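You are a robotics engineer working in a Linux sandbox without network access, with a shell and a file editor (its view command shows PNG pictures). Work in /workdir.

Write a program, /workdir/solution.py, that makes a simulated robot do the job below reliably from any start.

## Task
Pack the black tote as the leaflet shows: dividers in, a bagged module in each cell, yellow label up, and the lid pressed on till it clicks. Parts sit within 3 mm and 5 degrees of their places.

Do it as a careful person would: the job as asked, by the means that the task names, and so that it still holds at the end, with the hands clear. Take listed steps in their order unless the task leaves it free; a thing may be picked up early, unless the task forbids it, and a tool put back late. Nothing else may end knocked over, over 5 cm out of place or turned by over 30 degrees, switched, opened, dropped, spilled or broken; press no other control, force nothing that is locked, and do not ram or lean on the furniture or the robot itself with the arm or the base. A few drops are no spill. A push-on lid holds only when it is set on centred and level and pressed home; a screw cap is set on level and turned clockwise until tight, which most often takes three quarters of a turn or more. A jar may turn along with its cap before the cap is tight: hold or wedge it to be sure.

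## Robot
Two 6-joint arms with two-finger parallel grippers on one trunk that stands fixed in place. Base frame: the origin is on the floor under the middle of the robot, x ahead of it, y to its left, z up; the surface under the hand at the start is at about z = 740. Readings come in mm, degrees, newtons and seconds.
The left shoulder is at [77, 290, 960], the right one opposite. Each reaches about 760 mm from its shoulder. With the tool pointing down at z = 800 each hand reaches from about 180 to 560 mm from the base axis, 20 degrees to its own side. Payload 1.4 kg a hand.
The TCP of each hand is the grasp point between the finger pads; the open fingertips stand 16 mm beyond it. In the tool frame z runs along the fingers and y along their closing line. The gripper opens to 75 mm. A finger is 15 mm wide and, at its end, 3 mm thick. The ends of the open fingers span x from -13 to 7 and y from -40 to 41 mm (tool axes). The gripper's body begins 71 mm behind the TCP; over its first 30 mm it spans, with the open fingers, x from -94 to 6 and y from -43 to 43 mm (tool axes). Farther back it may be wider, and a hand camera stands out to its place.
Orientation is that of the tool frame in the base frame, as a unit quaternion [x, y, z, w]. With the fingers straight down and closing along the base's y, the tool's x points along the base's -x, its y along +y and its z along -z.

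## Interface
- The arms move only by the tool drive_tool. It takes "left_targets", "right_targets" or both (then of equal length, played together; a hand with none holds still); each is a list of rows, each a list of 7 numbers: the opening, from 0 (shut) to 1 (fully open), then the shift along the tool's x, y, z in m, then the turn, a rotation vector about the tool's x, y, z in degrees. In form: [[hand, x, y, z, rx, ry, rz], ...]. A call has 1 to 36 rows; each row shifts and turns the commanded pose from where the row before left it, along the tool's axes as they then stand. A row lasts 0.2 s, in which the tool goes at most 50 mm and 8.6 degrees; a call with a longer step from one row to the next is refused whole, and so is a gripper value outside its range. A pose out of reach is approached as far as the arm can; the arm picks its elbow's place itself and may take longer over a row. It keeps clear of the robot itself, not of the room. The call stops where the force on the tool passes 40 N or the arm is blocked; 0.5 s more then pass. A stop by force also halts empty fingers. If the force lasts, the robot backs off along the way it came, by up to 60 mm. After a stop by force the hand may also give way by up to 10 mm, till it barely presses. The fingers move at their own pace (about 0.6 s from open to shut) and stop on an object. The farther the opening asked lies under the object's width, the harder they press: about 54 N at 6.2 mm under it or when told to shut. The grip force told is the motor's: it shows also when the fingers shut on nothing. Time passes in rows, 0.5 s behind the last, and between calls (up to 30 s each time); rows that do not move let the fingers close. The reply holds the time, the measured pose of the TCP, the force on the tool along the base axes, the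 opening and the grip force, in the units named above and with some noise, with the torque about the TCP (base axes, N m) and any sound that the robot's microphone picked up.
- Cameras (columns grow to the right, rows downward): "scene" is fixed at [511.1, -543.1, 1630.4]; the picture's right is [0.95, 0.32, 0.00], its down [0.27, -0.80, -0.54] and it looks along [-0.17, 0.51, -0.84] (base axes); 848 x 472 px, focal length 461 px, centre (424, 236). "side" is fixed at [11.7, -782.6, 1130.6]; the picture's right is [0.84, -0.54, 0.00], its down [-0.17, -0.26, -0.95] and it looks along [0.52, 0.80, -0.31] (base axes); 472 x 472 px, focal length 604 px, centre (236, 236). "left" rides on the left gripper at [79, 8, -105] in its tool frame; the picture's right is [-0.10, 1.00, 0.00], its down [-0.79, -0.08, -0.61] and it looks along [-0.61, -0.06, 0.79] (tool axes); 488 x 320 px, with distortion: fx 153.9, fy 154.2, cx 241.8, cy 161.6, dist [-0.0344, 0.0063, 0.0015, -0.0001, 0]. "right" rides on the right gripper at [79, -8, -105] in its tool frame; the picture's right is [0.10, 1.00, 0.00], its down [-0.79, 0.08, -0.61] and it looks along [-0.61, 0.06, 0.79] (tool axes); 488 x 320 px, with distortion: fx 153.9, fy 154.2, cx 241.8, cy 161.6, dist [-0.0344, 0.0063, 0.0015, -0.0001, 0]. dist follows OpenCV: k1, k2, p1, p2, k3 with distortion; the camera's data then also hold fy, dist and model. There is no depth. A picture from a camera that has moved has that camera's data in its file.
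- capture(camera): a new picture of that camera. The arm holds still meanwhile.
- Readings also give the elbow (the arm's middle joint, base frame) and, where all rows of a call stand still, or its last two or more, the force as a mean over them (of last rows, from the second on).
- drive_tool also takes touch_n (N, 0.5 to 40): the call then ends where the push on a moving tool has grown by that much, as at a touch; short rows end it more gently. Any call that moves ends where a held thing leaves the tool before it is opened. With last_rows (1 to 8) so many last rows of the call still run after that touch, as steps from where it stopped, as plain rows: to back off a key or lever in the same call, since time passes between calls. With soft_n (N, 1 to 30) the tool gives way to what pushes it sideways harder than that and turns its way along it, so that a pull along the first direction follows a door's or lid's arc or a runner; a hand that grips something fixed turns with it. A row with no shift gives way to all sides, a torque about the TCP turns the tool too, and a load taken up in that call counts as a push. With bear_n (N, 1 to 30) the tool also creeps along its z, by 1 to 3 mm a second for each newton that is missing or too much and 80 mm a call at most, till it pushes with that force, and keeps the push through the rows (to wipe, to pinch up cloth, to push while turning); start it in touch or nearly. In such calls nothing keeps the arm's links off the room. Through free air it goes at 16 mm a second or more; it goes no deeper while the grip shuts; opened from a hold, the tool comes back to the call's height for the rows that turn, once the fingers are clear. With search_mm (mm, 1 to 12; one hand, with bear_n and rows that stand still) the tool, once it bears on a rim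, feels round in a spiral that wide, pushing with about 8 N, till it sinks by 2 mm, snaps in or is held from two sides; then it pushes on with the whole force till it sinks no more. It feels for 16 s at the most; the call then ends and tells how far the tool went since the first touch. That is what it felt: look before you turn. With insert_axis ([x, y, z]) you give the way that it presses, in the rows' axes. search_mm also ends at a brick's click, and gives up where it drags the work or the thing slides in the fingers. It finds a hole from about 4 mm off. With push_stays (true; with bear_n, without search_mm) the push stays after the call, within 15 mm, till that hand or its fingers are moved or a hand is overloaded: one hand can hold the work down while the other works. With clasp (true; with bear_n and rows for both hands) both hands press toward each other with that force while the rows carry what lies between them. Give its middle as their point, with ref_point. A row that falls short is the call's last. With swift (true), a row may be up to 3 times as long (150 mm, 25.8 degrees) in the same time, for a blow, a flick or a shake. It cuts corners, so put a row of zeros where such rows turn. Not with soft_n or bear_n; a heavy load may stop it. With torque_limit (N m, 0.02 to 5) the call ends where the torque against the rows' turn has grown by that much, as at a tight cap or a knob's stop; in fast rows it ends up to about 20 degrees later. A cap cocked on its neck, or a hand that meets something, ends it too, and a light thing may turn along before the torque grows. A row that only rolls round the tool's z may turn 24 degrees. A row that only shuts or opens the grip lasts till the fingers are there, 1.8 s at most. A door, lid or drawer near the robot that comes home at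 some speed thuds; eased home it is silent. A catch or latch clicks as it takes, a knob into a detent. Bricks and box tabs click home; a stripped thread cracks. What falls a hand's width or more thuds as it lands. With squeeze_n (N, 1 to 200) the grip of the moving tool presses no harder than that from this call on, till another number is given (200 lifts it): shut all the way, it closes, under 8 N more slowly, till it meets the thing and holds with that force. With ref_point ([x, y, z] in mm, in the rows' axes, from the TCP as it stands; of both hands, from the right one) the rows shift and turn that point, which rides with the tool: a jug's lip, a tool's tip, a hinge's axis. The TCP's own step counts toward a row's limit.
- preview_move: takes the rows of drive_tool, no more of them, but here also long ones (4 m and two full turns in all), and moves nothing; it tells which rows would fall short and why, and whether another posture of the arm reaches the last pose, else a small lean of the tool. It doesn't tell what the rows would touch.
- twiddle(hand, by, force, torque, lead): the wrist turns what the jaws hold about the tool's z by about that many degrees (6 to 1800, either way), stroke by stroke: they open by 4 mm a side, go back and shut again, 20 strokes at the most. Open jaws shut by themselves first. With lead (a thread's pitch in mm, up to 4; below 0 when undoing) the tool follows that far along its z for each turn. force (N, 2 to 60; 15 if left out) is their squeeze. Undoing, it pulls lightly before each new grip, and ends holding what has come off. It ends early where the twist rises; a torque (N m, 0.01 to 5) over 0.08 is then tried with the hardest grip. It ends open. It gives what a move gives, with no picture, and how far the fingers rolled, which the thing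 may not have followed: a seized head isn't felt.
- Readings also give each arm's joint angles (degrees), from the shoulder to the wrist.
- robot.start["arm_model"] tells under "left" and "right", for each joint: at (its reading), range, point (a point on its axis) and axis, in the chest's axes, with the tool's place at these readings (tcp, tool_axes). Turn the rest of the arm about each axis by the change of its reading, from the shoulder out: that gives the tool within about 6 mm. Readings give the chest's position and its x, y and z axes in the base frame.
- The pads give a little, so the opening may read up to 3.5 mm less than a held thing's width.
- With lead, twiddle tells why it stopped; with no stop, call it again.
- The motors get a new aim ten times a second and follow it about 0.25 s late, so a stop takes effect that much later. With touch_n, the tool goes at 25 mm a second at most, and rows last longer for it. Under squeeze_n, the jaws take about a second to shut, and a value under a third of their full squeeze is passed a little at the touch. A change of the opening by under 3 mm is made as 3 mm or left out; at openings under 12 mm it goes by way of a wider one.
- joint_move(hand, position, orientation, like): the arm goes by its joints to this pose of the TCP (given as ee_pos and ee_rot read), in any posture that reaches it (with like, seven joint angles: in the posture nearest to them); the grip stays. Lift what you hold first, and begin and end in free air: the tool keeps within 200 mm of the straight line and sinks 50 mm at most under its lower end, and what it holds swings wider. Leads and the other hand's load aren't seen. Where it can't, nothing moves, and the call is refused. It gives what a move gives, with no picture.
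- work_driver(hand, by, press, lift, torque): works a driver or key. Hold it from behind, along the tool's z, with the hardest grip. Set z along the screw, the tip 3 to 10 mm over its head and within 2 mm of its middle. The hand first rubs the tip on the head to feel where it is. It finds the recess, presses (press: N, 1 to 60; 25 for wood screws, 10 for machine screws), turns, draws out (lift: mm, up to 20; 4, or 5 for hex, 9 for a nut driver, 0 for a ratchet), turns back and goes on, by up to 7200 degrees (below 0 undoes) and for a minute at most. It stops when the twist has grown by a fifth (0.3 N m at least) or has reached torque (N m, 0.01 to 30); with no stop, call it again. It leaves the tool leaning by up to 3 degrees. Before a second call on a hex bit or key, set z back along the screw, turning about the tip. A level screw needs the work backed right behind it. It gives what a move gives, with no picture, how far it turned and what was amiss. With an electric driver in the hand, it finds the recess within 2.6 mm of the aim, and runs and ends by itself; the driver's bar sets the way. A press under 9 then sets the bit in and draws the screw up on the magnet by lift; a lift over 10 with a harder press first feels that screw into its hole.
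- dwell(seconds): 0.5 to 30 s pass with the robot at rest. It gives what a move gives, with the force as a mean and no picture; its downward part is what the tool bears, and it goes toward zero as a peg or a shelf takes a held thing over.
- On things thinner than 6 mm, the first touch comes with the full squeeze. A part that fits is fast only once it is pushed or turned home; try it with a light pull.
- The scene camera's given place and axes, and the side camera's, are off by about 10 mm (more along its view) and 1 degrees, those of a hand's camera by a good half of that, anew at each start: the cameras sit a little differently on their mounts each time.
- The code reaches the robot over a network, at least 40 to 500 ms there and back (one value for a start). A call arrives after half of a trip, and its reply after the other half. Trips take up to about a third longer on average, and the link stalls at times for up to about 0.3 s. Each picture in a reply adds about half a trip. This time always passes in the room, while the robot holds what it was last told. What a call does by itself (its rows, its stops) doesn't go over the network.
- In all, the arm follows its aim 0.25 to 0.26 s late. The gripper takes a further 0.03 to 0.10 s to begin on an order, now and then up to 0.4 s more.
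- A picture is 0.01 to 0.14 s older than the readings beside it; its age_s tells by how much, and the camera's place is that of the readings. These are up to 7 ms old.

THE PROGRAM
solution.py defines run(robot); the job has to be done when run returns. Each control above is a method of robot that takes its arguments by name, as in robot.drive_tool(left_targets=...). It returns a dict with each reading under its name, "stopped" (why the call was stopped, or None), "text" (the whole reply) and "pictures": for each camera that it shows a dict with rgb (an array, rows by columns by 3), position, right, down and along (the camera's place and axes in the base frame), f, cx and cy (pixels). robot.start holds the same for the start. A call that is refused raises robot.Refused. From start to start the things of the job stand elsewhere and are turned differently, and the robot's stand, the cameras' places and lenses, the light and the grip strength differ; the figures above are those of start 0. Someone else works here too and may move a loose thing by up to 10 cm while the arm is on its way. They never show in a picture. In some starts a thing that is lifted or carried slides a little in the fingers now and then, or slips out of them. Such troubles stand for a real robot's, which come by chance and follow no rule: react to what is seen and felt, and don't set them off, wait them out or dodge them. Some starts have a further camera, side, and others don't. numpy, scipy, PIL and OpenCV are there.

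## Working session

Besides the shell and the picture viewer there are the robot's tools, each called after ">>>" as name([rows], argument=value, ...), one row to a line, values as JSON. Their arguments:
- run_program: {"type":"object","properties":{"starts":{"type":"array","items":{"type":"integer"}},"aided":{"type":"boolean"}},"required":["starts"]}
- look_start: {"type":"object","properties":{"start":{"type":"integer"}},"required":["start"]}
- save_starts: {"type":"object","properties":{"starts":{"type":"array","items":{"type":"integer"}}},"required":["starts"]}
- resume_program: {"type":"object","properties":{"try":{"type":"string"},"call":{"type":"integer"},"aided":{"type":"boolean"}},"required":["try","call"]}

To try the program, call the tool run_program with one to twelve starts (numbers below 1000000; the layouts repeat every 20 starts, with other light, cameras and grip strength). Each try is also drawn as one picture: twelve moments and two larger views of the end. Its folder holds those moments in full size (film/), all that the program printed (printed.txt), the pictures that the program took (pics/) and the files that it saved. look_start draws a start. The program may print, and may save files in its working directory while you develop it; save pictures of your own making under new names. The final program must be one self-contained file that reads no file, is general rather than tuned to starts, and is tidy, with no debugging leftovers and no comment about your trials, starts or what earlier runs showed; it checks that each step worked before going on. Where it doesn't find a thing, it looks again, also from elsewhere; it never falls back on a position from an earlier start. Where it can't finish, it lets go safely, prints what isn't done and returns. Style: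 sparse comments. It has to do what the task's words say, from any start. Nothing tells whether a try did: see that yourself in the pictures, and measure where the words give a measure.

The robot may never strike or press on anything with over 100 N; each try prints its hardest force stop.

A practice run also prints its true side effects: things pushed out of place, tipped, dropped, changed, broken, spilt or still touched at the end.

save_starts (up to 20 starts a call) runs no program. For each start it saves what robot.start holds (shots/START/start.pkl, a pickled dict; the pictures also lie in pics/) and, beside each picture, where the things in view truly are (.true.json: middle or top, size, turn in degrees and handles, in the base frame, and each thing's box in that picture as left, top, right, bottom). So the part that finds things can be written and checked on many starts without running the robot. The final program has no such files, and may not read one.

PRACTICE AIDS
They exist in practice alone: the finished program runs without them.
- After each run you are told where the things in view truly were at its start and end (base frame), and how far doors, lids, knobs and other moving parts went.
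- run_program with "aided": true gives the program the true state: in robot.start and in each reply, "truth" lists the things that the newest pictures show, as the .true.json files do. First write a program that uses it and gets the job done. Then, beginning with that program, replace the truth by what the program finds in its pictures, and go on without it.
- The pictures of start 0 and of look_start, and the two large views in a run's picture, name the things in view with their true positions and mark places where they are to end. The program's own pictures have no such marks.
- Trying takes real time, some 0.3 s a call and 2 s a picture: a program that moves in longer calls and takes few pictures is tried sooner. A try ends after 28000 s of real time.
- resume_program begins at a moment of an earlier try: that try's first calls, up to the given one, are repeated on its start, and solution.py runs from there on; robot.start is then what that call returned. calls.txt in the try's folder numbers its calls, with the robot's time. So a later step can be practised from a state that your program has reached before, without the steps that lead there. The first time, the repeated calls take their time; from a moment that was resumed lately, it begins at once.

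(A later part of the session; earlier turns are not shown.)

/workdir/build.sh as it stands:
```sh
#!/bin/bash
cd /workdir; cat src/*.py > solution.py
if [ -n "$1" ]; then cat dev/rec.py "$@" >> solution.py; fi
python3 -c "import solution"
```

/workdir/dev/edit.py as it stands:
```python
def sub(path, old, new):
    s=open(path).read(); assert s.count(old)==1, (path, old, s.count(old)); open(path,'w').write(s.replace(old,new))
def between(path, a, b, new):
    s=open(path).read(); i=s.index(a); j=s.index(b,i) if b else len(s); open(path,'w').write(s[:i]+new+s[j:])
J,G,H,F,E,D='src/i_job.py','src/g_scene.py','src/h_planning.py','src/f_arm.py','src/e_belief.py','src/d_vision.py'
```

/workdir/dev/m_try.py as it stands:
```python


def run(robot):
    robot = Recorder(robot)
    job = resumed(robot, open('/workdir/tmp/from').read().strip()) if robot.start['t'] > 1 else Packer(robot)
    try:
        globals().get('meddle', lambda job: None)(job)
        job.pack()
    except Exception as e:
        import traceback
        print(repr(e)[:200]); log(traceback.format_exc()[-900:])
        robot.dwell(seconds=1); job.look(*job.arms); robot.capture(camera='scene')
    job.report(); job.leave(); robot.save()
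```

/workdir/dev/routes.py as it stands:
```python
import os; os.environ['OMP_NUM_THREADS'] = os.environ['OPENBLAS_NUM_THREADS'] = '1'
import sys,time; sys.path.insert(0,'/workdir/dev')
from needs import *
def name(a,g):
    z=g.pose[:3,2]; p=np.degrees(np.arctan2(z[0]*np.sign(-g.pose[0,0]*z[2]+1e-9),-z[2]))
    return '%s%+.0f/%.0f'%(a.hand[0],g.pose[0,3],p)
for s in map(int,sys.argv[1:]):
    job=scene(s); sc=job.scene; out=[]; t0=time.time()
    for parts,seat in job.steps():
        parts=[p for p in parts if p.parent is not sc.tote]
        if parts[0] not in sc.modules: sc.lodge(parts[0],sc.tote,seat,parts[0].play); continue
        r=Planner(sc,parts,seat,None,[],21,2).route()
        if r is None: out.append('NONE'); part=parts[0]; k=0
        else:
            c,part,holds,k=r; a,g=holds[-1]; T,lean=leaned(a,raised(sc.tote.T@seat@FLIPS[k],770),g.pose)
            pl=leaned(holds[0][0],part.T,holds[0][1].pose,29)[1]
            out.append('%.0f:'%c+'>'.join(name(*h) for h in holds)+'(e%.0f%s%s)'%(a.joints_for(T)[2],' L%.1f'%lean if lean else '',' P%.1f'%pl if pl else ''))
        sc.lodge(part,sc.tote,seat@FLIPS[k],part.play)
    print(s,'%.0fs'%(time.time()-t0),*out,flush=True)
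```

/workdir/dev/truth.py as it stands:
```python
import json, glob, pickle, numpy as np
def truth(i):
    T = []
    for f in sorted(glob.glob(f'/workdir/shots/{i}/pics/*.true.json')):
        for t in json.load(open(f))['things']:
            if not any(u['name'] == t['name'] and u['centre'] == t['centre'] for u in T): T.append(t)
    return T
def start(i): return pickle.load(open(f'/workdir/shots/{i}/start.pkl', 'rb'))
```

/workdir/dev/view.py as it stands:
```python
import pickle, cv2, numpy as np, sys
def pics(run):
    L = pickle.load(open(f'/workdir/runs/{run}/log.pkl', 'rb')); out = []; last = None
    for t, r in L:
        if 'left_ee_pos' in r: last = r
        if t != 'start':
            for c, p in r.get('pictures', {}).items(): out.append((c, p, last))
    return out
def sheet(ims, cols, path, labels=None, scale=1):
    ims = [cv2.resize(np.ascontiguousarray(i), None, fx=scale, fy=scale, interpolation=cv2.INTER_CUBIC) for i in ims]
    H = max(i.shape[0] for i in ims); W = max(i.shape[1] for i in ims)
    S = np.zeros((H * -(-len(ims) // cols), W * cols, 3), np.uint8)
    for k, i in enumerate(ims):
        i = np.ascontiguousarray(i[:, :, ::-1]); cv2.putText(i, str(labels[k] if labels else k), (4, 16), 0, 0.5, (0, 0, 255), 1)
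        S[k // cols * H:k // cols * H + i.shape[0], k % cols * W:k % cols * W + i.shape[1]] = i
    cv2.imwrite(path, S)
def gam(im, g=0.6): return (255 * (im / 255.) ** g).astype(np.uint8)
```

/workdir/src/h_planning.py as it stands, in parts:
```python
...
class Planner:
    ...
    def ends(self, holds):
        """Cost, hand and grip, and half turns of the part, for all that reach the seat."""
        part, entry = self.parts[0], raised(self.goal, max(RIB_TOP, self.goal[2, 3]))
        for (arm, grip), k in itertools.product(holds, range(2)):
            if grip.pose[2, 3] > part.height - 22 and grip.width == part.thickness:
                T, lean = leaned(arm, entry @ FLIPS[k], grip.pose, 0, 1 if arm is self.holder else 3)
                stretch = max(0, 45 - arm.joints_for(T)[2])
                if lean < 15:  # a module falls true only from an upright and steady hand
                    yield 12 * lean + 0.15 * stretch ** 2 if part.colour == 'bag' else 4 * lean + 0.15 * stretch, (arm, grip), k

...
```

>>> run_program(starts=[437], aided=true)

```text
start 437: the program ran to its end; ended at 1489 s after 883 calls; force stops 0; side effects: none; picture: runs/060_start437/film.png
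truly, at the start (base frame, mm): short divider middle [488.0, 210.0, 772.0], turned -82.0 degrees; long divider middle [527.0, 216.0, 772.0], turned -82.0 degrees; long divider middle [562.0, 221.0, 772.0], turned -82.0 degrees; long divider middle [598.0, 227.0, 772.0], turned -82.0 degrees; bagged module middle [482.0, -366.0, 774.0], turned -79.0 degrees; bagged module middle [535.0, -356.0, 774.0], turned -79.0 degrees; bagged module middle [588.0, -346.0, 774.0], turned -79.0 degrees; bagged module middle [641.0, -336.0, 774.0], turned -79.0 degrees; bagged module middle [501.0, -468.0, 774.0], turned -79.0 degrees; bagged module middle [554.0, -458.0, 774.0], turned -79.0 degrees; bagged module middle [608.0, -448.0, 774.0], turned -79.0 degrees; bagged module middle [661.0, -438.0, 774.0], turned -79.0 degrees; blue lid middle [396.0, -69.0, 758.0], turned -83.0 degrees; scrap tray middle [495.0, 600.0, 754.0], turned -93.0 degrees; divider holder middle [543.0, 219.0, 751.0], turned -82.0 degrees; bag holder middle [571.0, -402.0, 747.0], turned -79.0 degrees
truly, at the end (base frame, mm): short divider middle [580.0, -70.0, 773.0], turned -1.0 degrees; long divider middle [581.0, -70.0, 773.0], turned -90.0 degrees; long divider middle [611.0, -70.0, 773.0], turned -90.0 degrees; long divider middle [549.0, -69.0, 773.0], turned -90.0 degrees; bagged module middle [597.0, -28.0, 776.0], turned 90.0 degrees; bagged module middle [565.0, -24.0, 776.0], turned 90.0 degrees; bagged module middle [628.0, -25.0, 776.0], turned 91.0 degrees; bagged module middle [595.0, -114.0, 776.0], turned 89.0 degrees; bagged module middle [627.0, -116.0, 776.0], turned 92.0 degrees; bagged module middle [534.0, -25.0, 776.0], turned 89.0 degrees; bagged module middle [564.0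, -115.0, 776.0], turned 90.0 degrees; bagged module middle [534.0, -115.0, 776.0], turned 90.0 degrees; blue lid middle [580.0, -70.0, 821.0], turned -90.0 degrees; scrap tray middle [495.0, 600.0, 754.0], turned -93.0 degrees; bag holder middle [571.0, -402.0, 747.0], turned -79.0 degrees; divider holder middle [543.0, 219.0, 751.0], turned -82.0 degrees
The tote is packed and its lid has clicked.
```

```bash
cd /workdir && python3 dev/drops.py -v runs/060_start437; grep -n -E "plan|SETBACK|release|PLACED|meet|gripped" runs/060_start437/log.txt | tail -90 | cut -c1-260
```

```text
start437 75 l [46.5 44.5] esterr [-0.9  1.8] at release [ 0.5 -0.5] h 27.0 tilt 2.0 drop [1. 1.] end [1.5 0.5] end esterr [2.3 0.3] (49, 50)
start437 89 r [15.5 44.5] esterr [-0.9  1.9] at release [ 1.5 -1.5] h 23.0 tilt 3.0 drop [ 0. -1.] end [ 1.5 -2.5] end esterr [-0.3  2.6] (31, 40)
start437 101 r [-15.5  44.5] esterr [-0.7  0. ] at release [0.5 0.5] h 10.0 tilt 1.0 drop [0. 0.] end [0.5 0.5] end esterr [-0.5  0.5] (77, 97)
start437 117 r [-46.5  44.5] esterr [-0.3 -0.3] at release [0.5 0.5] h 25.0 tilt 0.0 drop [0. 0.] end [0.5 0.5] end esterr [-0.1 -0. ] (80, 84)
start437 141 r [ 46.5 -44.5] esterr [0.1 1.2] at release [-0.5 -2.5] h 26.0 tilt 1.0 drop [0. 1.] end [-0.5 -1.5] end esterr [3.6 0.9] (52, 53)
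start437 159 r [ 15.5 -44.5] esterr [0.3 0.7] at release [-0.5 -0.5] h 15.0 tilt 0.0 drop [-1.  0.] end [-1.5 -0.5] end esterr [1.3 0.2] (25, 27)
start437 173 r [-15.5 -44.5] esterr [0.7 0.3] at release [-1.5 -0.5] h 17.0 tilt 1.0 drop [0. 0.] end [-1.5 -0.5] end esterr [ 1.1 -0.3] (99, 110)
start437 191 r [-46.5 -44.5] esterr [ 1.  -0.9] at release [-0.5  0.5] h 26.0 tilt 0.0 drop [1. 0.] end [0.5 0.5] end esterr [ 0.7 -0.4] (42, 42)
inner 4 (outward +) esterr, at release, drop, end, end esterr
 mean [-0.16  0.24  0.5   0.   -0.25 -0.25  0.25 -0.25  0.12  0.79 16.25] 
 std  [0.66 1.01 1.   0.87 0.43 0.43 1.3  1.3  0.91 1.05 4.66]
outer 4 (outward +) esterr, at release, drop, end, end esterr
 mean [-0.37  0.31  0.    0.5   0.    0.    0.    0.5   1.33 -0.06 26.  ] 
 std  [0.56 1.12 0.5  1.22 0.71 0.71 0.87 0.71 1.71 0.53 0.71]
9:p3 plan short divider 2.86 (left,[0.0 0.0 49.4],[0.0 -50.0 0.0])
13:p5 gripped 2.00 59.40 [-0.9 -0.4 -0.1] [-0.4 -0.1 -0.9 0.2 0.1 -0.3]
43:p13 release 748.00 [0.6 -0.0 0.6 0.0 -0.2 0.1] [1.3 -0.4 -0.1] 15.11
45:p15 PLACED short divider (69,82) [-0.1 -0.1 1.3 0.1 -0.1 0.0]
47:p15 plan long divider 31.44 (left,[-28.0 0.0 50.9],[0.0 -35.0 0.0]) (right,[28.0 -0.0 46.6],[98.0 -0.0 151.0])
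50:p17 gripped 2.00 59.30 [0.8 0.4 -1.0] [-0.1 0.2 -1.1 -0.2 0.1 0.0]
51:p17 plan long divider 29.75 (left,[-27.4 0.0 50.0],[0.0 -35.1 0.0]) (right,[28.0 -0.0 46.6],[98.0 -0.0 151.0])
53:p19 meet False (124,132) [-8.9 -118.0 81.7 -0.5 -0.9 -1.4]
54:p21 meet False (67,73) [4.9 -0.1 37.2 -0.5 0.4 0.1]
55:p23 meet False (68,73) [2.5 0.6 3.1 0.1 0.6 0.3]
56:p23 gripped 2.00 58.90 [0.0 0.2 0.1] [-0.9 -0.1 -1.2 0.2 -0.1 -0.2]
57:p23 plan long divider 6.89 (right,[27.3 -0.0 45.3],[97.9 -0.0 151.1])
77:p29 release 755.00 [-1.0 -0.3 7.1 0.5 0.1 0.3] [1.5 -0.4 0.8] 2.31
80:p31 PLACED long divider (99,129) [-0.1 0.3 0.5 -0.4 0.2 -0.0]
82:p31 plan long divider 13.47 (left,[-45.0 0.0 48.2],[0.0 -58.0 0.0])
85:p33 gripped 2.00 59.00 [-0.3 0.8 0.1] [0.0 0.4 -1.1 0.1 0.2 -0.1]
111:p39 release 750.00 [-0.0 1.0 3.9 0.7 -0.1 -0.0] [-1.9 0.9 1.2] 3.77
113:p41 PLACED long divider (25,44) [-0.0 0.1 1.6 -0.1 -0.0 0.0]
115:p41 plan long divider 5.76 (left,[-28.0 0.0 48.2],[0.0 -58.0 0.0])
120:p43 gripped 2.00 59.50 [-0.5 -0.1 1.3] [0.4 0.1 0.0 0.0 0.1 -0.1]
149:p51 release 748.00 [0.8 -0.6 0.8 -0.0 -0.2 -0.1] [-2.0 0.7 -0.4] 2.49
151:p53 PLACED long divider (55,61) [-0.0 0.0 0.9 -0.1 0.1 -0.1]
153:p53 plan module 37.05 (right,[-13.0 0.0 63.3],[0.0 -28.0 0.0]) (left,[32.0 -0.0 58.9],[118.1 -0.0 135.8])
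156:p55 gripped 20.40 35.50 [-0.4 -0.3 -0.1] [1.2 -1.6 -0.2 0.2 0.3 -0.0]
157:p55 plan module 35.51 (right,[-11.9 0.0 63.7],[0.0 -28.3 0.0]) (left,[32.0 -0.0 58.9],[118.1 -0.0 135.8])
158:p57 meet False (83,109) [2.8 115.8 87.6 1.1 -0.4 0.2]
159:p59 meet False (74,79) [3.5 0.9 36.1 0.2 0.0 -0.2]
160:p61 meet False (68,76) [0.7 -0.9 1.4 0.0 0.1 0.1]
161:p61 gripped 20.10 35.00 [2.3 -0.6 1.7] [-0.3 0.1 -0.4 0.1 0.1 0.2]
162:p61 plan module 12.63 (left,[31.6 -0.0 58.6],[118.2 -0.0 135.8])
218:p75 release 774.50 [0.7 -0.1 27.3 -1.0 -0.0 -0.1] [-1.6 0.7 0.0] 7.89
222:p77 PLACED module (49,50) [0.2 -3.8 -0.0 -0.0 0.0 0.7]
224:p77 plan module 22.94 (right,[-25.0 0.0 60.2],[0.0 -58.0 0.0])
227:p79 gripped 20.10 34.60 [0.2 -0.7 -0.4] [-2.1 0.2 -1.4 0.2 0.4 0.5]
261:p89 release 770.50 [0.2 -0.8 24.4 -0.4 0.6 0.1] [1.3 0.5 -1.1] 7.00
263:p91 PLACED module (31,40) [0.1 -1.2 0.1 0.0 -0.0 0.1]
265:p91 plan module 4.80 (right,[0.0 0.0 61.5],[-46.6 0.0 173.9])
268:p93 gripped 20.10 34.70 [-1.8 -0.5 0.2] [-0.4 -0.3 0.3 0.2 0.0 -0.0]
291:p101 release 759.50 [0.4 0.3 10.5 0.3 0.3 0.0] [-0.5 -0.1 0.2] 6.77
293:p103 PLACED module (77,97) [1.0 0.1 0.0 0.1 0.0 -0.2]
295:p103 plan module 3.60 (right,[-13.0 0.0 62.3],[-15.7 0.0 179.3])
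298:p105 gripped 20.10 34.70 [1.4 0.4 2.9] [-0.4 -0.4 0.1 0.0 -0.0 -0.1]
331:p117 release 772.50 [-0.4 -0.2 25.3 0.0 0.1 0.0] [0.3 0.6 1.3] 8.10
333:p119 PLACED module (80,84) [-0.1 -0.5 0.0 -0.1 -0.0 0.3]
335:p119 plan module 43.39 (right,[0.0 0.0 63.3],[0.0 -20.0 0.0]) (left,[13.0 0.0 -4.0],[0.0 180.0 0.0]) (right,[32.0 0.0 58.9],[0.0 -82.0 0.0])
338:p121 gripped 20.10 34.10 [-0.1 0.0 0.7] [0.6 0.2 -0.3 -0.3 0.1 0.1]
339:p121 plan module 42.66 (right,[0.7 0.0 63.3],[0.0 -20.1 0.0]) (left,[13.0 0.0 -4.0],[0.0 180.0 0.0]) (right,[32.0 0.0 58.9],[0.0 -82.0 0.0])
340:p123 meet False (110,113) [5.4 -118.9 83.1 0.9 -0.1 0.9]
341:p125 meet False (65,65) [1.0 -0.4 35.8 -0.1 0.5 -0.7]
342:p127 meet False (56,57) [0.8 -1.6 1.0 0.1 0.4 -0.7]
343:p127 gripped 20.10 34.50 [0.7 -0.8 -0.5] [-0.1 0.6 -0.8 -0.2 -0.1 -0.0]
344:p127 plan module 25.01 (left,[13.1 0.0 -3.2],[-0.0 -179.9 -0.0]) (right,[32.0 0.0 58.9],[0.0 -82.0 0.0])
345:p129 meet False (123,125) [5.1 120.9 83.6 0.6 0.8 0.1]
346:p131 meet False (58,58) [2.6 -1.1 35.6 -0.1 -0.1 -0.0]
347:p133 meet False (31,38) [0.2 -1.2 1.2 0.2 -0.1 -0.3]
348:p133 gripped 20.10 34.90 [-1.5 -0.8 -0.1] [1.4 0.4 -0.9 0.1 -0.1 -0.1]
349:p133 plan module 0.00 (right,[33.1 0.0 60.1],[0.0 -81.9 0.0])
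373:p141 release 772.50 [-0.6 0.5 25.7 0.1 -0.2 -0.1] [-0.2 0.6 0.2] 5.85
376:p143 PLACED module (52,53) [0.0 -3.1 -0.0 -0.0 0.0 0.6]
378:p143 plan module 14.43 (right,[25.0 0.0 58.6],[0.0 -66.0 0.0])
382:p145 gripped 20.10 35.50 [-0.2 1.0 0.2] [2.7 3.6 1.9 2.1 -0.0 -4.9]
420:p159 release 760.50 [0.2 0.2 15.2 -0.0 0.0 -0.2] [2.4 -0.1 -1.0] 8.80
422:p161 PLACED module (25,27) [-0.3 0.2 0.0 0.1 -0.0 -0.1]
424:p161 plan module 3.74 (right,[0.0 0.0 62.1],[-31.3 0.0 177.3])
427:p163 gripped 20.10 34.10 [1.2 -0.2 -0.6] [0.2 -0.0 -2.6 -0.3 -0.2 -0.2]
456:p173 release 765.50 [-0.2 0.8 16.9 0.1 0.1 -0.0] [-1.3 -0.8 0.4] 7.31
458:p175 PLACED module (99,110) [-0.8 0.4 0.0 0.1 -0.0 0.1]
460:p175 plan module 12.05 (right,[0.0 0.0 60.2],[0.0 -58.0 0.0])
463:p177 gripped 20.40 35.10 [-1.4 -0.1 1.1] [2.1 5.4 0.3 2.8 0.2 -4.4]
502:p191 release 770.50 [0.1 -0.5 25.6 -0.1 0.1 0.1] [-1.5 -1.4 -1.0] 10.75
504:p193 PLACED module (42,42) [0.6 -1.2 0.1 -0.0 0.0 0.1]
506:p193 plan lid 2.58 (right,[0.0 0.0 32.4],[0.0 -50.0 0.0])
509:p195 gripped 11.20 58.80 [0.3 -0.2 2.1] [0.3 0.5 0.0 -0.2 0.4 0.1]
```

View /workdir/runs/060_start437/film.png

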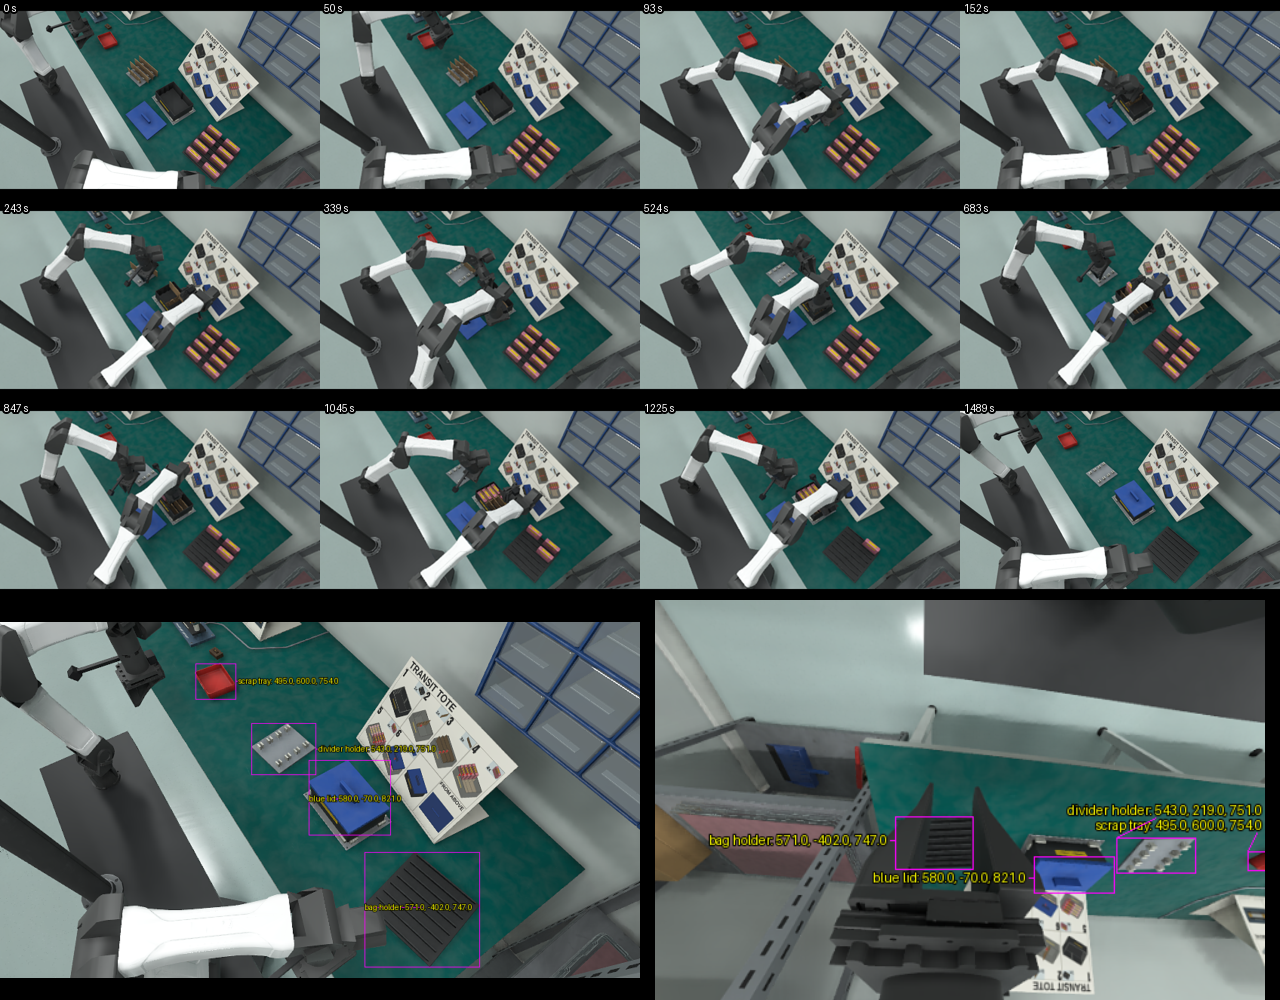

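```bash
cd /workdir && PYTHONPATH=dev python3 - <<'E'
from edit import *
sub(H,"12 * lean + 0.15 * stretch ** 2","12 * lean + 0.25 * stretch ** 2")
E
(python3 dev/routes.py 17 8 > tmp/r_a.txt &  python3 dev/routes.py 9 14 6 > tmp/r_b.txt; wait); cat tmp/r_a.txt tmp/r_b.txt; python3 dev/posture.py runs/03[789]_start* runs/052_start* 2>&1 | tail -36
```

```text
17 45s 27:r-13/-28>l+32/-82(e43) 26:r-25/-35>l+25/-74(e53) 6:r-13/-50(e49) 4:r+0/20(e55) 62:r+0/-20>l+0/180>r-32/-82(e37) 28:r+25/-66(e42 P7.0) 4:r+0/-43(e50) 13:r+0/-58(e74 P6.8)
8 8s 4:l+0/-58(e51) 5:l-25/-58(e69) 2:r+13/-43(e51) 1:r+0/-35(e50) 7:r-13/-58(e49) 3:r+0/30(e55) 4:r+0/-35(e59 P2.8) 6:r+0/-28(e65 P1.8)
9 31s 24:r+25/-50>l-25/-58(e51) 5:r+25/-58(e57) 2:r+13/-43(e51) 1:r+0/-35(e50) 6:r-13/-66(e56) 2:r+13/-43(e53) 2:r+13/10(e55) 2:r+0/-20(e55)
14 11s 14:r-25/-50(e45) 1:r+0/-35(e52) 0:r+0/-20(e55) 0:r+0/-10(e60) 8:r+25/-58(e48) 0:r+0/-20(e52) 0:r+0/-10(e63) 0:r+0/-10(e76)
6 11s 11:l+13/-66(e58 P4.5) 10:r+25/-50(e45) 2:r+13/-43(e51) 4:r+0/-35(e50) 11:r-25/40(e44) 5:r-25/20(e50) 6:r+0/-35(e59 P3.8) 9:r+0/-20(e55 P5.5)
start call side tilt elbow z | tote | seat | lat len r
[[437.  308.   -1.   57.9  31.8 838.4 579.9 -69.8  46.5  44.5   3.6   0.3   3.6]
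 [403.  261.   -1.   20.9  63.4 832.9 429.  -71.   46.5  44.5  -3.5   0.5   3.5]
 [428.  344.   -1.   51.9  52.8 833.7 529.8  31.   15.5  44.5  -2.3  -1.5   2.8]
 [429.  470.   -1.   41.5  57.3 830.2 530.2  29.8 -46.5  44.5   0.7   2.7   2.7]
 [417.  586.   -1.   58.1  33.9 823.2 579.8 -69.8  46.5 -44.5   2.7  -0.3   2.7]
 [400.  392.   -1.   13.2  56.8 836.1 479.8 -20.8 -46.5  44.5   1.2   2.2   2.6]
 [410.  449.   -1.   24.2  54.7 838.4 480.   30.9 -46.5  44.5   2.5   0.6   2.6]
 [403.  587.   -1.    2.  108.6 830.8 429.  -71.  -46.5 -44.5   0.5   2.5   2.5]
 [409.  358.   -1.   38.8  31.9 827.3 530.1  30.1  15.5  44.5   2.4  -0.6   2.5]
 [429.  362.   -1.   49.2  32.9 820.6 530.2  29.8  15.5  44.5   2.3   0.7   2.4]
 [400.  451.   -1.   22.3  51.9 837.9 479.8 -20.8  46.5 -44.5  -2.2   0.8   2.4]
 [429.  421.   -1.   49.4  51.2 822.4 530.2  29.8 -15.5  44.5   1.7   1.7   2.4]
 [408.  356.   -1.   50.7  49.3 831.3 530.8  29.7  15.5  44.5  -0.3  -2.2   2.2]
 [412.  618.   -1.    2.3  54.4 834.8 430.1  81.  -46.5 -44.5   1.6   1.5   2.2]
 [409.  588.   -1.   49.6  49.5 817.9 530.1  30.1  15.5 -44.5  -1.6  -1.4   2.1]
 [418.  319.   -1.   28.7  50.9 825.4 479.6 -20.8  15.5  44.5  -2.1   0.3   2.1]
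 [410.  655.   -1.   13.7  69.8 834.7 480.   30.9 -46.5 -44.5   1.5   1.4   2.1]
 [428.  546.   -1.   41.   50.5 837.6 529.8  31.   46.5 -44.5  -1.3   1.5   2. ]
 [428.  425.   -1.   45.4  51.7 832.2 529.8  31.  -15.5  44.5   1.3  -1.5   2. ]
 [407.  405.   -1.   10.5  69.2 833.  430.2 -21.  -46.5  44.5  -1.3   1.5   2. ]
 [404.  617.   -1.   11.8  78.1 834.2 480.  -19.8 -46.5 -44.5  -1.5  -1.2   2. ]
 [429.  574.   -1.   49.4  48.9 817.3 530.2  29.8  15.5 -44.5  -0.7  -1.7   1.8]]
tilt<25 113 rms 1.13 >2: 8
25-45 65 rms 1.12 >2: 4
>45 30 rms 1.66 >2: 8
elbow<38 10 rms 2.03 >2: 4
38-50 27 rms 1.10 >2: 2
50-70 124 rms 1.21 >2: 13
>70 47 rms 1.05 >2: 1
```

```bash
cd /workdir && ./build.sh dev/m_try.py && ls -d runs/*/ | while read d; do [ -f $d/trace.pkl ] && [ -f $d/log.pkl ] && echo -n "$d "; done; echo; cat dev/rec.py; cat dev/lib.py | head -80
```

```text
runs/008_start7/ runs/009_start7/ runs/011_start0/ runs/012_start0/ runs/013_start1/ runs/013_start11/ runs/013_start17/ runs/014_start11/ runs/015_start21/ runs/016_start146/ runs/016_start189/ runs/016_start254/ runs/017_start17/ runs/018_start17/ runs/019_start0/ runs/021_start26/ runs/021_start3/ runs/025_start2/ runs/026_start42/ runs/027_start42/ runs/028_start42/ runs/031_start7/ runs/032_start66/ runs/032_start69/ runs/032_start74/ runs/032_start77/ runs/032_start88/ runs/032_start97/ runs/033_start43/ runs/033_start44/ runs/033_start50/ runs/033_start52/ runs/034_start53/ runs/034_start55/ runs/034_start58/ runs/034_start61/ runs/035_start61/ runs/036_start53/ runs/036_start56/ runs/036_start61/ runs/036_start63/ runs/051_start401/ runs/051_start403/ runs/051_start404/ runs/060_start437/ 


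class Recorder:
    def __init__(self, robot):
        self.robot, self.start, self.Refused = robot, robot.start, robot.Refused
        self.log, self.base = [('start', robot.start)], 0

    def __getattr__(self, name):
        def call(**kw):
            reply = getattr(self.robot, name)(**kw)
            self.log.append(((name, kw), reply))
            if name != 'capture':
                extra = [l for l in reply['text'].split('\n') if not l.startswith(('t:', 'left_', 'right_', 'chest', 'stops so far')) and 'joints allow' not in l]
                if extra: log('   TEXT', len(self.log) - 1, ' | '.join(extra)[:300])
            return reply
        return call

    def save(self):
        import pickle
        pickle.dump(self.log, open('log.pkl', 'wb'))
        pickle.dump(TRACE, open('trace.pkl', 'wb'))
        open('log.txt', 'w').write('\n'.join(LINES) + '\n')


LINES, TRACE = [], []


def log(*a):
    f = lambda x: '[' + ' '.join('%.1f' % v for v in x) + ']' if isinstance(x, np.ndarray) else '%.2f' % x if isinstance(x, (float, np.floating)) else '(' + ','.join(f(v) for v in x) + ')' if isinstance(x, tuple) else str(x)
    LINES.append('p%d ' % (len(TRACE) - 1) + ' '.join(f(x) for x in a))


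def trace(job, found, again=False):
    sc = job.scene
    if again: del TRACE[-len(job.views):]
    for k, view in enumerate(job.views):
        arm = view.camera.parent
        TRACE.append(dict(call=len(job.robot.log) - len(job.views) + k, hand=arm.hand,
                          arms={a.hand: (a.camera.place, a.offsets.place, a.sag.place, a.shoulder.place, a.slack.copy()) for a in sc.arms},
                          things=[(sc.all.index(t), t.T, getattr(t.parent, 'hand', None), tuple(map(int, found[t]))) for t in sc.known]))


SNAPS = {}


def registry(sc):
    return sc.all + [x for a in sc.arms for x in (a, a.shoulder, a.offsets, a.sag, a.camera)] + [None]


def snapshot(job):
    import pickle
    sc = job.scene; R = registry(sc)
    reply = job.robot.dwell(seconds=0.5)
    for a in sc.arms: a.note(reply)
    n = job.robot.base + len(job.robot.log) - 1
    SNAPS[n] = dict(things={i: (x.place, R.index(x.parent) if hasattr(x, 'parent') else None, getattr(x, 'leeway', None)) for i, x in enumerate(R) if hasattr(x, 'place')},
                    members=[R.index(m) for m in sc.belief.members], cov=sc.belief.cov.copy(), watcher=R.index(job.watcher), t=reply['t'],
                    arms=[(a.opening, R.index(a.held), a.slack.copy(), a.aimed, a.width) for a in sc.arms], seen={i: x.last_seen for i, x in enumerate(R) if hasattr(x, 'last_seen')})
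    log('SNAP', n, reply['t'])
    pickle.dump(SNAPS, open('snaps.pkl', 'wb'))


def resumed(robot, run):
    """A Packer in the state that an earlier try had at this moment."""
    import pickle
    now = robot.start
    n, S = min(pickle.load(open(f'/workdir/runs/{run}/snaps.pkl', 'rb')).items(), key=lambda kv: abs(kv[1]['t'] - now['t']))
    robot.start = pickle.load(open(f'/workdir/runs/{run}/log.pkl', 'rb'))[0][1]
    robot.log = [('start', robot.start), (('dwell', {}), now)]; robot.base = n - 1
    job = Packer(robot); sc = job.scene; R = registry(sc)
    for a in sc.arms: a.note(now)
    for i, (place, parent, leeway) in S['things'].items():
        R[i].place = place
        if parent is not None: R[i].parent, R[i].leeway = R[parent], leeway
    sc.belief.members, sc.belief.cov, job.watcher = [R[i] for i in S['members']], S['cov'], R[S['watcher']]
    for a, (o, h, s, aimed, *w) in zip(sc.arms, S['arms']): a.opening, a.held, a.slack, a.solved, a.aimed, a.width = o, R[h], s, None, aimed, (w or [0])[0]
    for i, x in S.get('seen', {}).items(): R[i].last_seen = x
    return job


def traced(job, found):
    trace(job, found)
    return found
import sys, pickle, glob
sys.path.insert(0, '/workdir/dev')
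import numpy as np
np.set_printoptions(precision=2, suppress=True, linewidth=200)
for _f in sorted(glob.glob('/workdir/src/*.py')):
    exec(compile(open(_f).read(), _f, 'exec'))
from view import pics, sheet, gam
from truth import truth, start
def cam_pose(p): 
    R = np.array([p['right'], p['down'], p['along']]).T; u, _, v = np.linalg.svd(R)
    return pose(p['position'], u @ v)
def read_pose(r, h): return pose(r[h + '_ee_pos'], Rotation.from_quat(r[h + '_ee_rot']).as_matrix())
def draw(view, things, S=3, allthings=None, crop=None, g=0.6, wire=False):
    im = cv2.resize(gam(view.rgb.clip(0, 255), g), None, fx=S, fy=S, interpolation=cv2.INTER_CUBIC)
    px = lambda uv: tuple(int(round(((x + .5) * S - .5) * 8)) for x in uv)
    cs, _ = cv2.findContours(cv2.resize((view.hidden[False] > 0).astype(np.uint8), None, fx=S, fy=S, interpolation=cv2.INTER_NEAREST), cv2.RETR_LIST, cv2.CHAIN_APPROX_SIMPLE)
    cv2.drawContours(im, cs, -1, (255, 128, 0), 1)
    for t in things:
        if wire:
            for s in t.solids:
                for a, b in s.ends:
                    L = apply(inv(view.T) @ t.T, np.linspace(a, b, 12))
                    L = L[L[:, 2] > 5]
                    uv = view.pixels(L).clip(-2000, 2000)
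                    for u, v in zip(uv, uv[1:]): cv2.line(im, px(u), px(v), (255, 0, 255), 1, cv2.LINE_AA, 3)
        else:
            P, N, C = outline(view, t, allthings or things)
            U = view.project(apply(t.T, P)); o, w = find_edges(view, t, U, N, C, 2)
            for uv, ok in zip(U, (w > 0.3) & (abs(o) < 1.2)): cv2.circle(im, px(uv), 3 * S, (0, 255, 255) if ok else (255, 0, 0), -1, cv2.LINE_AA, 3)
    if crop: im = im[crop[1] * S:crop[3] * S, crop[0] * S:crop[2] * S]
    return im

def log(*a): print(*[round(x, 2) if isinstance(x, float) else x for x in a])
class Fake:
    def __init__(s, run):
        s.L = pickle.load(open(f'/workdir/runs/{run}/log.pkl', 'rb')); s.start = s.L[0][1]; s.old = int(run[:3]) < 18
    def capture(s, camera): return s.now
    def shots(s, sc):
        for t, r in s.L[1:]:
            if 'left_ee_pos' in r:
                for a in sc.arms: a.note(r)
            elif r.get('pictures'):
                s.now = r; yield [a for a in sc.arms if a.hand in r['pictures']][0]

def find_run(key): return key if glob.glob(f'/workdir/runs/{key}') else sorted(glob.glob(f'/workdir/runs/{key}*'))[0].split('/')[-1]
def set_arm(x, s):
    x.camera.place, x.offsets.place, x.sag.place = s[:3]
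    x.shoulder.place, x.slack = s[3:] if len(s) > 3 else (x.nominal, np.zeros(6))
    x.solved = None
def restore(F, t):
    """scene, arm, view and things of a traced look"""
    sc = Scene(F); arm = [x for x in sc.arms if x.hand == t['hand']][0]
    last = [r for n, r in F.L[:t['call']] if 'left_ee_pos' in r][-1]
    for x in sc.arms:
        x.note(last); set_arm(x, t['arms'][x.hand])
    F.now = F.L[t['call']][1]
    if F.old: arm.read = camera_pose(F.now['pictures'][arm.hand]) @ inv(arm.mount)
    for k, T, c, f in t['things']:
        th = sc.all[k]; a = [x for x in sc.arms if x.hand == c]
        if a: sc.put(th, a[0], inv(a[0].T) @ T, np.ones(6)); a[0].held = th
        else: sc.put(th, None, T, th.leeway)
    return sc, arm, arm.picture()


def yaw_of(T):
    return np.degrees(np.arctan2(T[1, 0], T[0, 0]))
```

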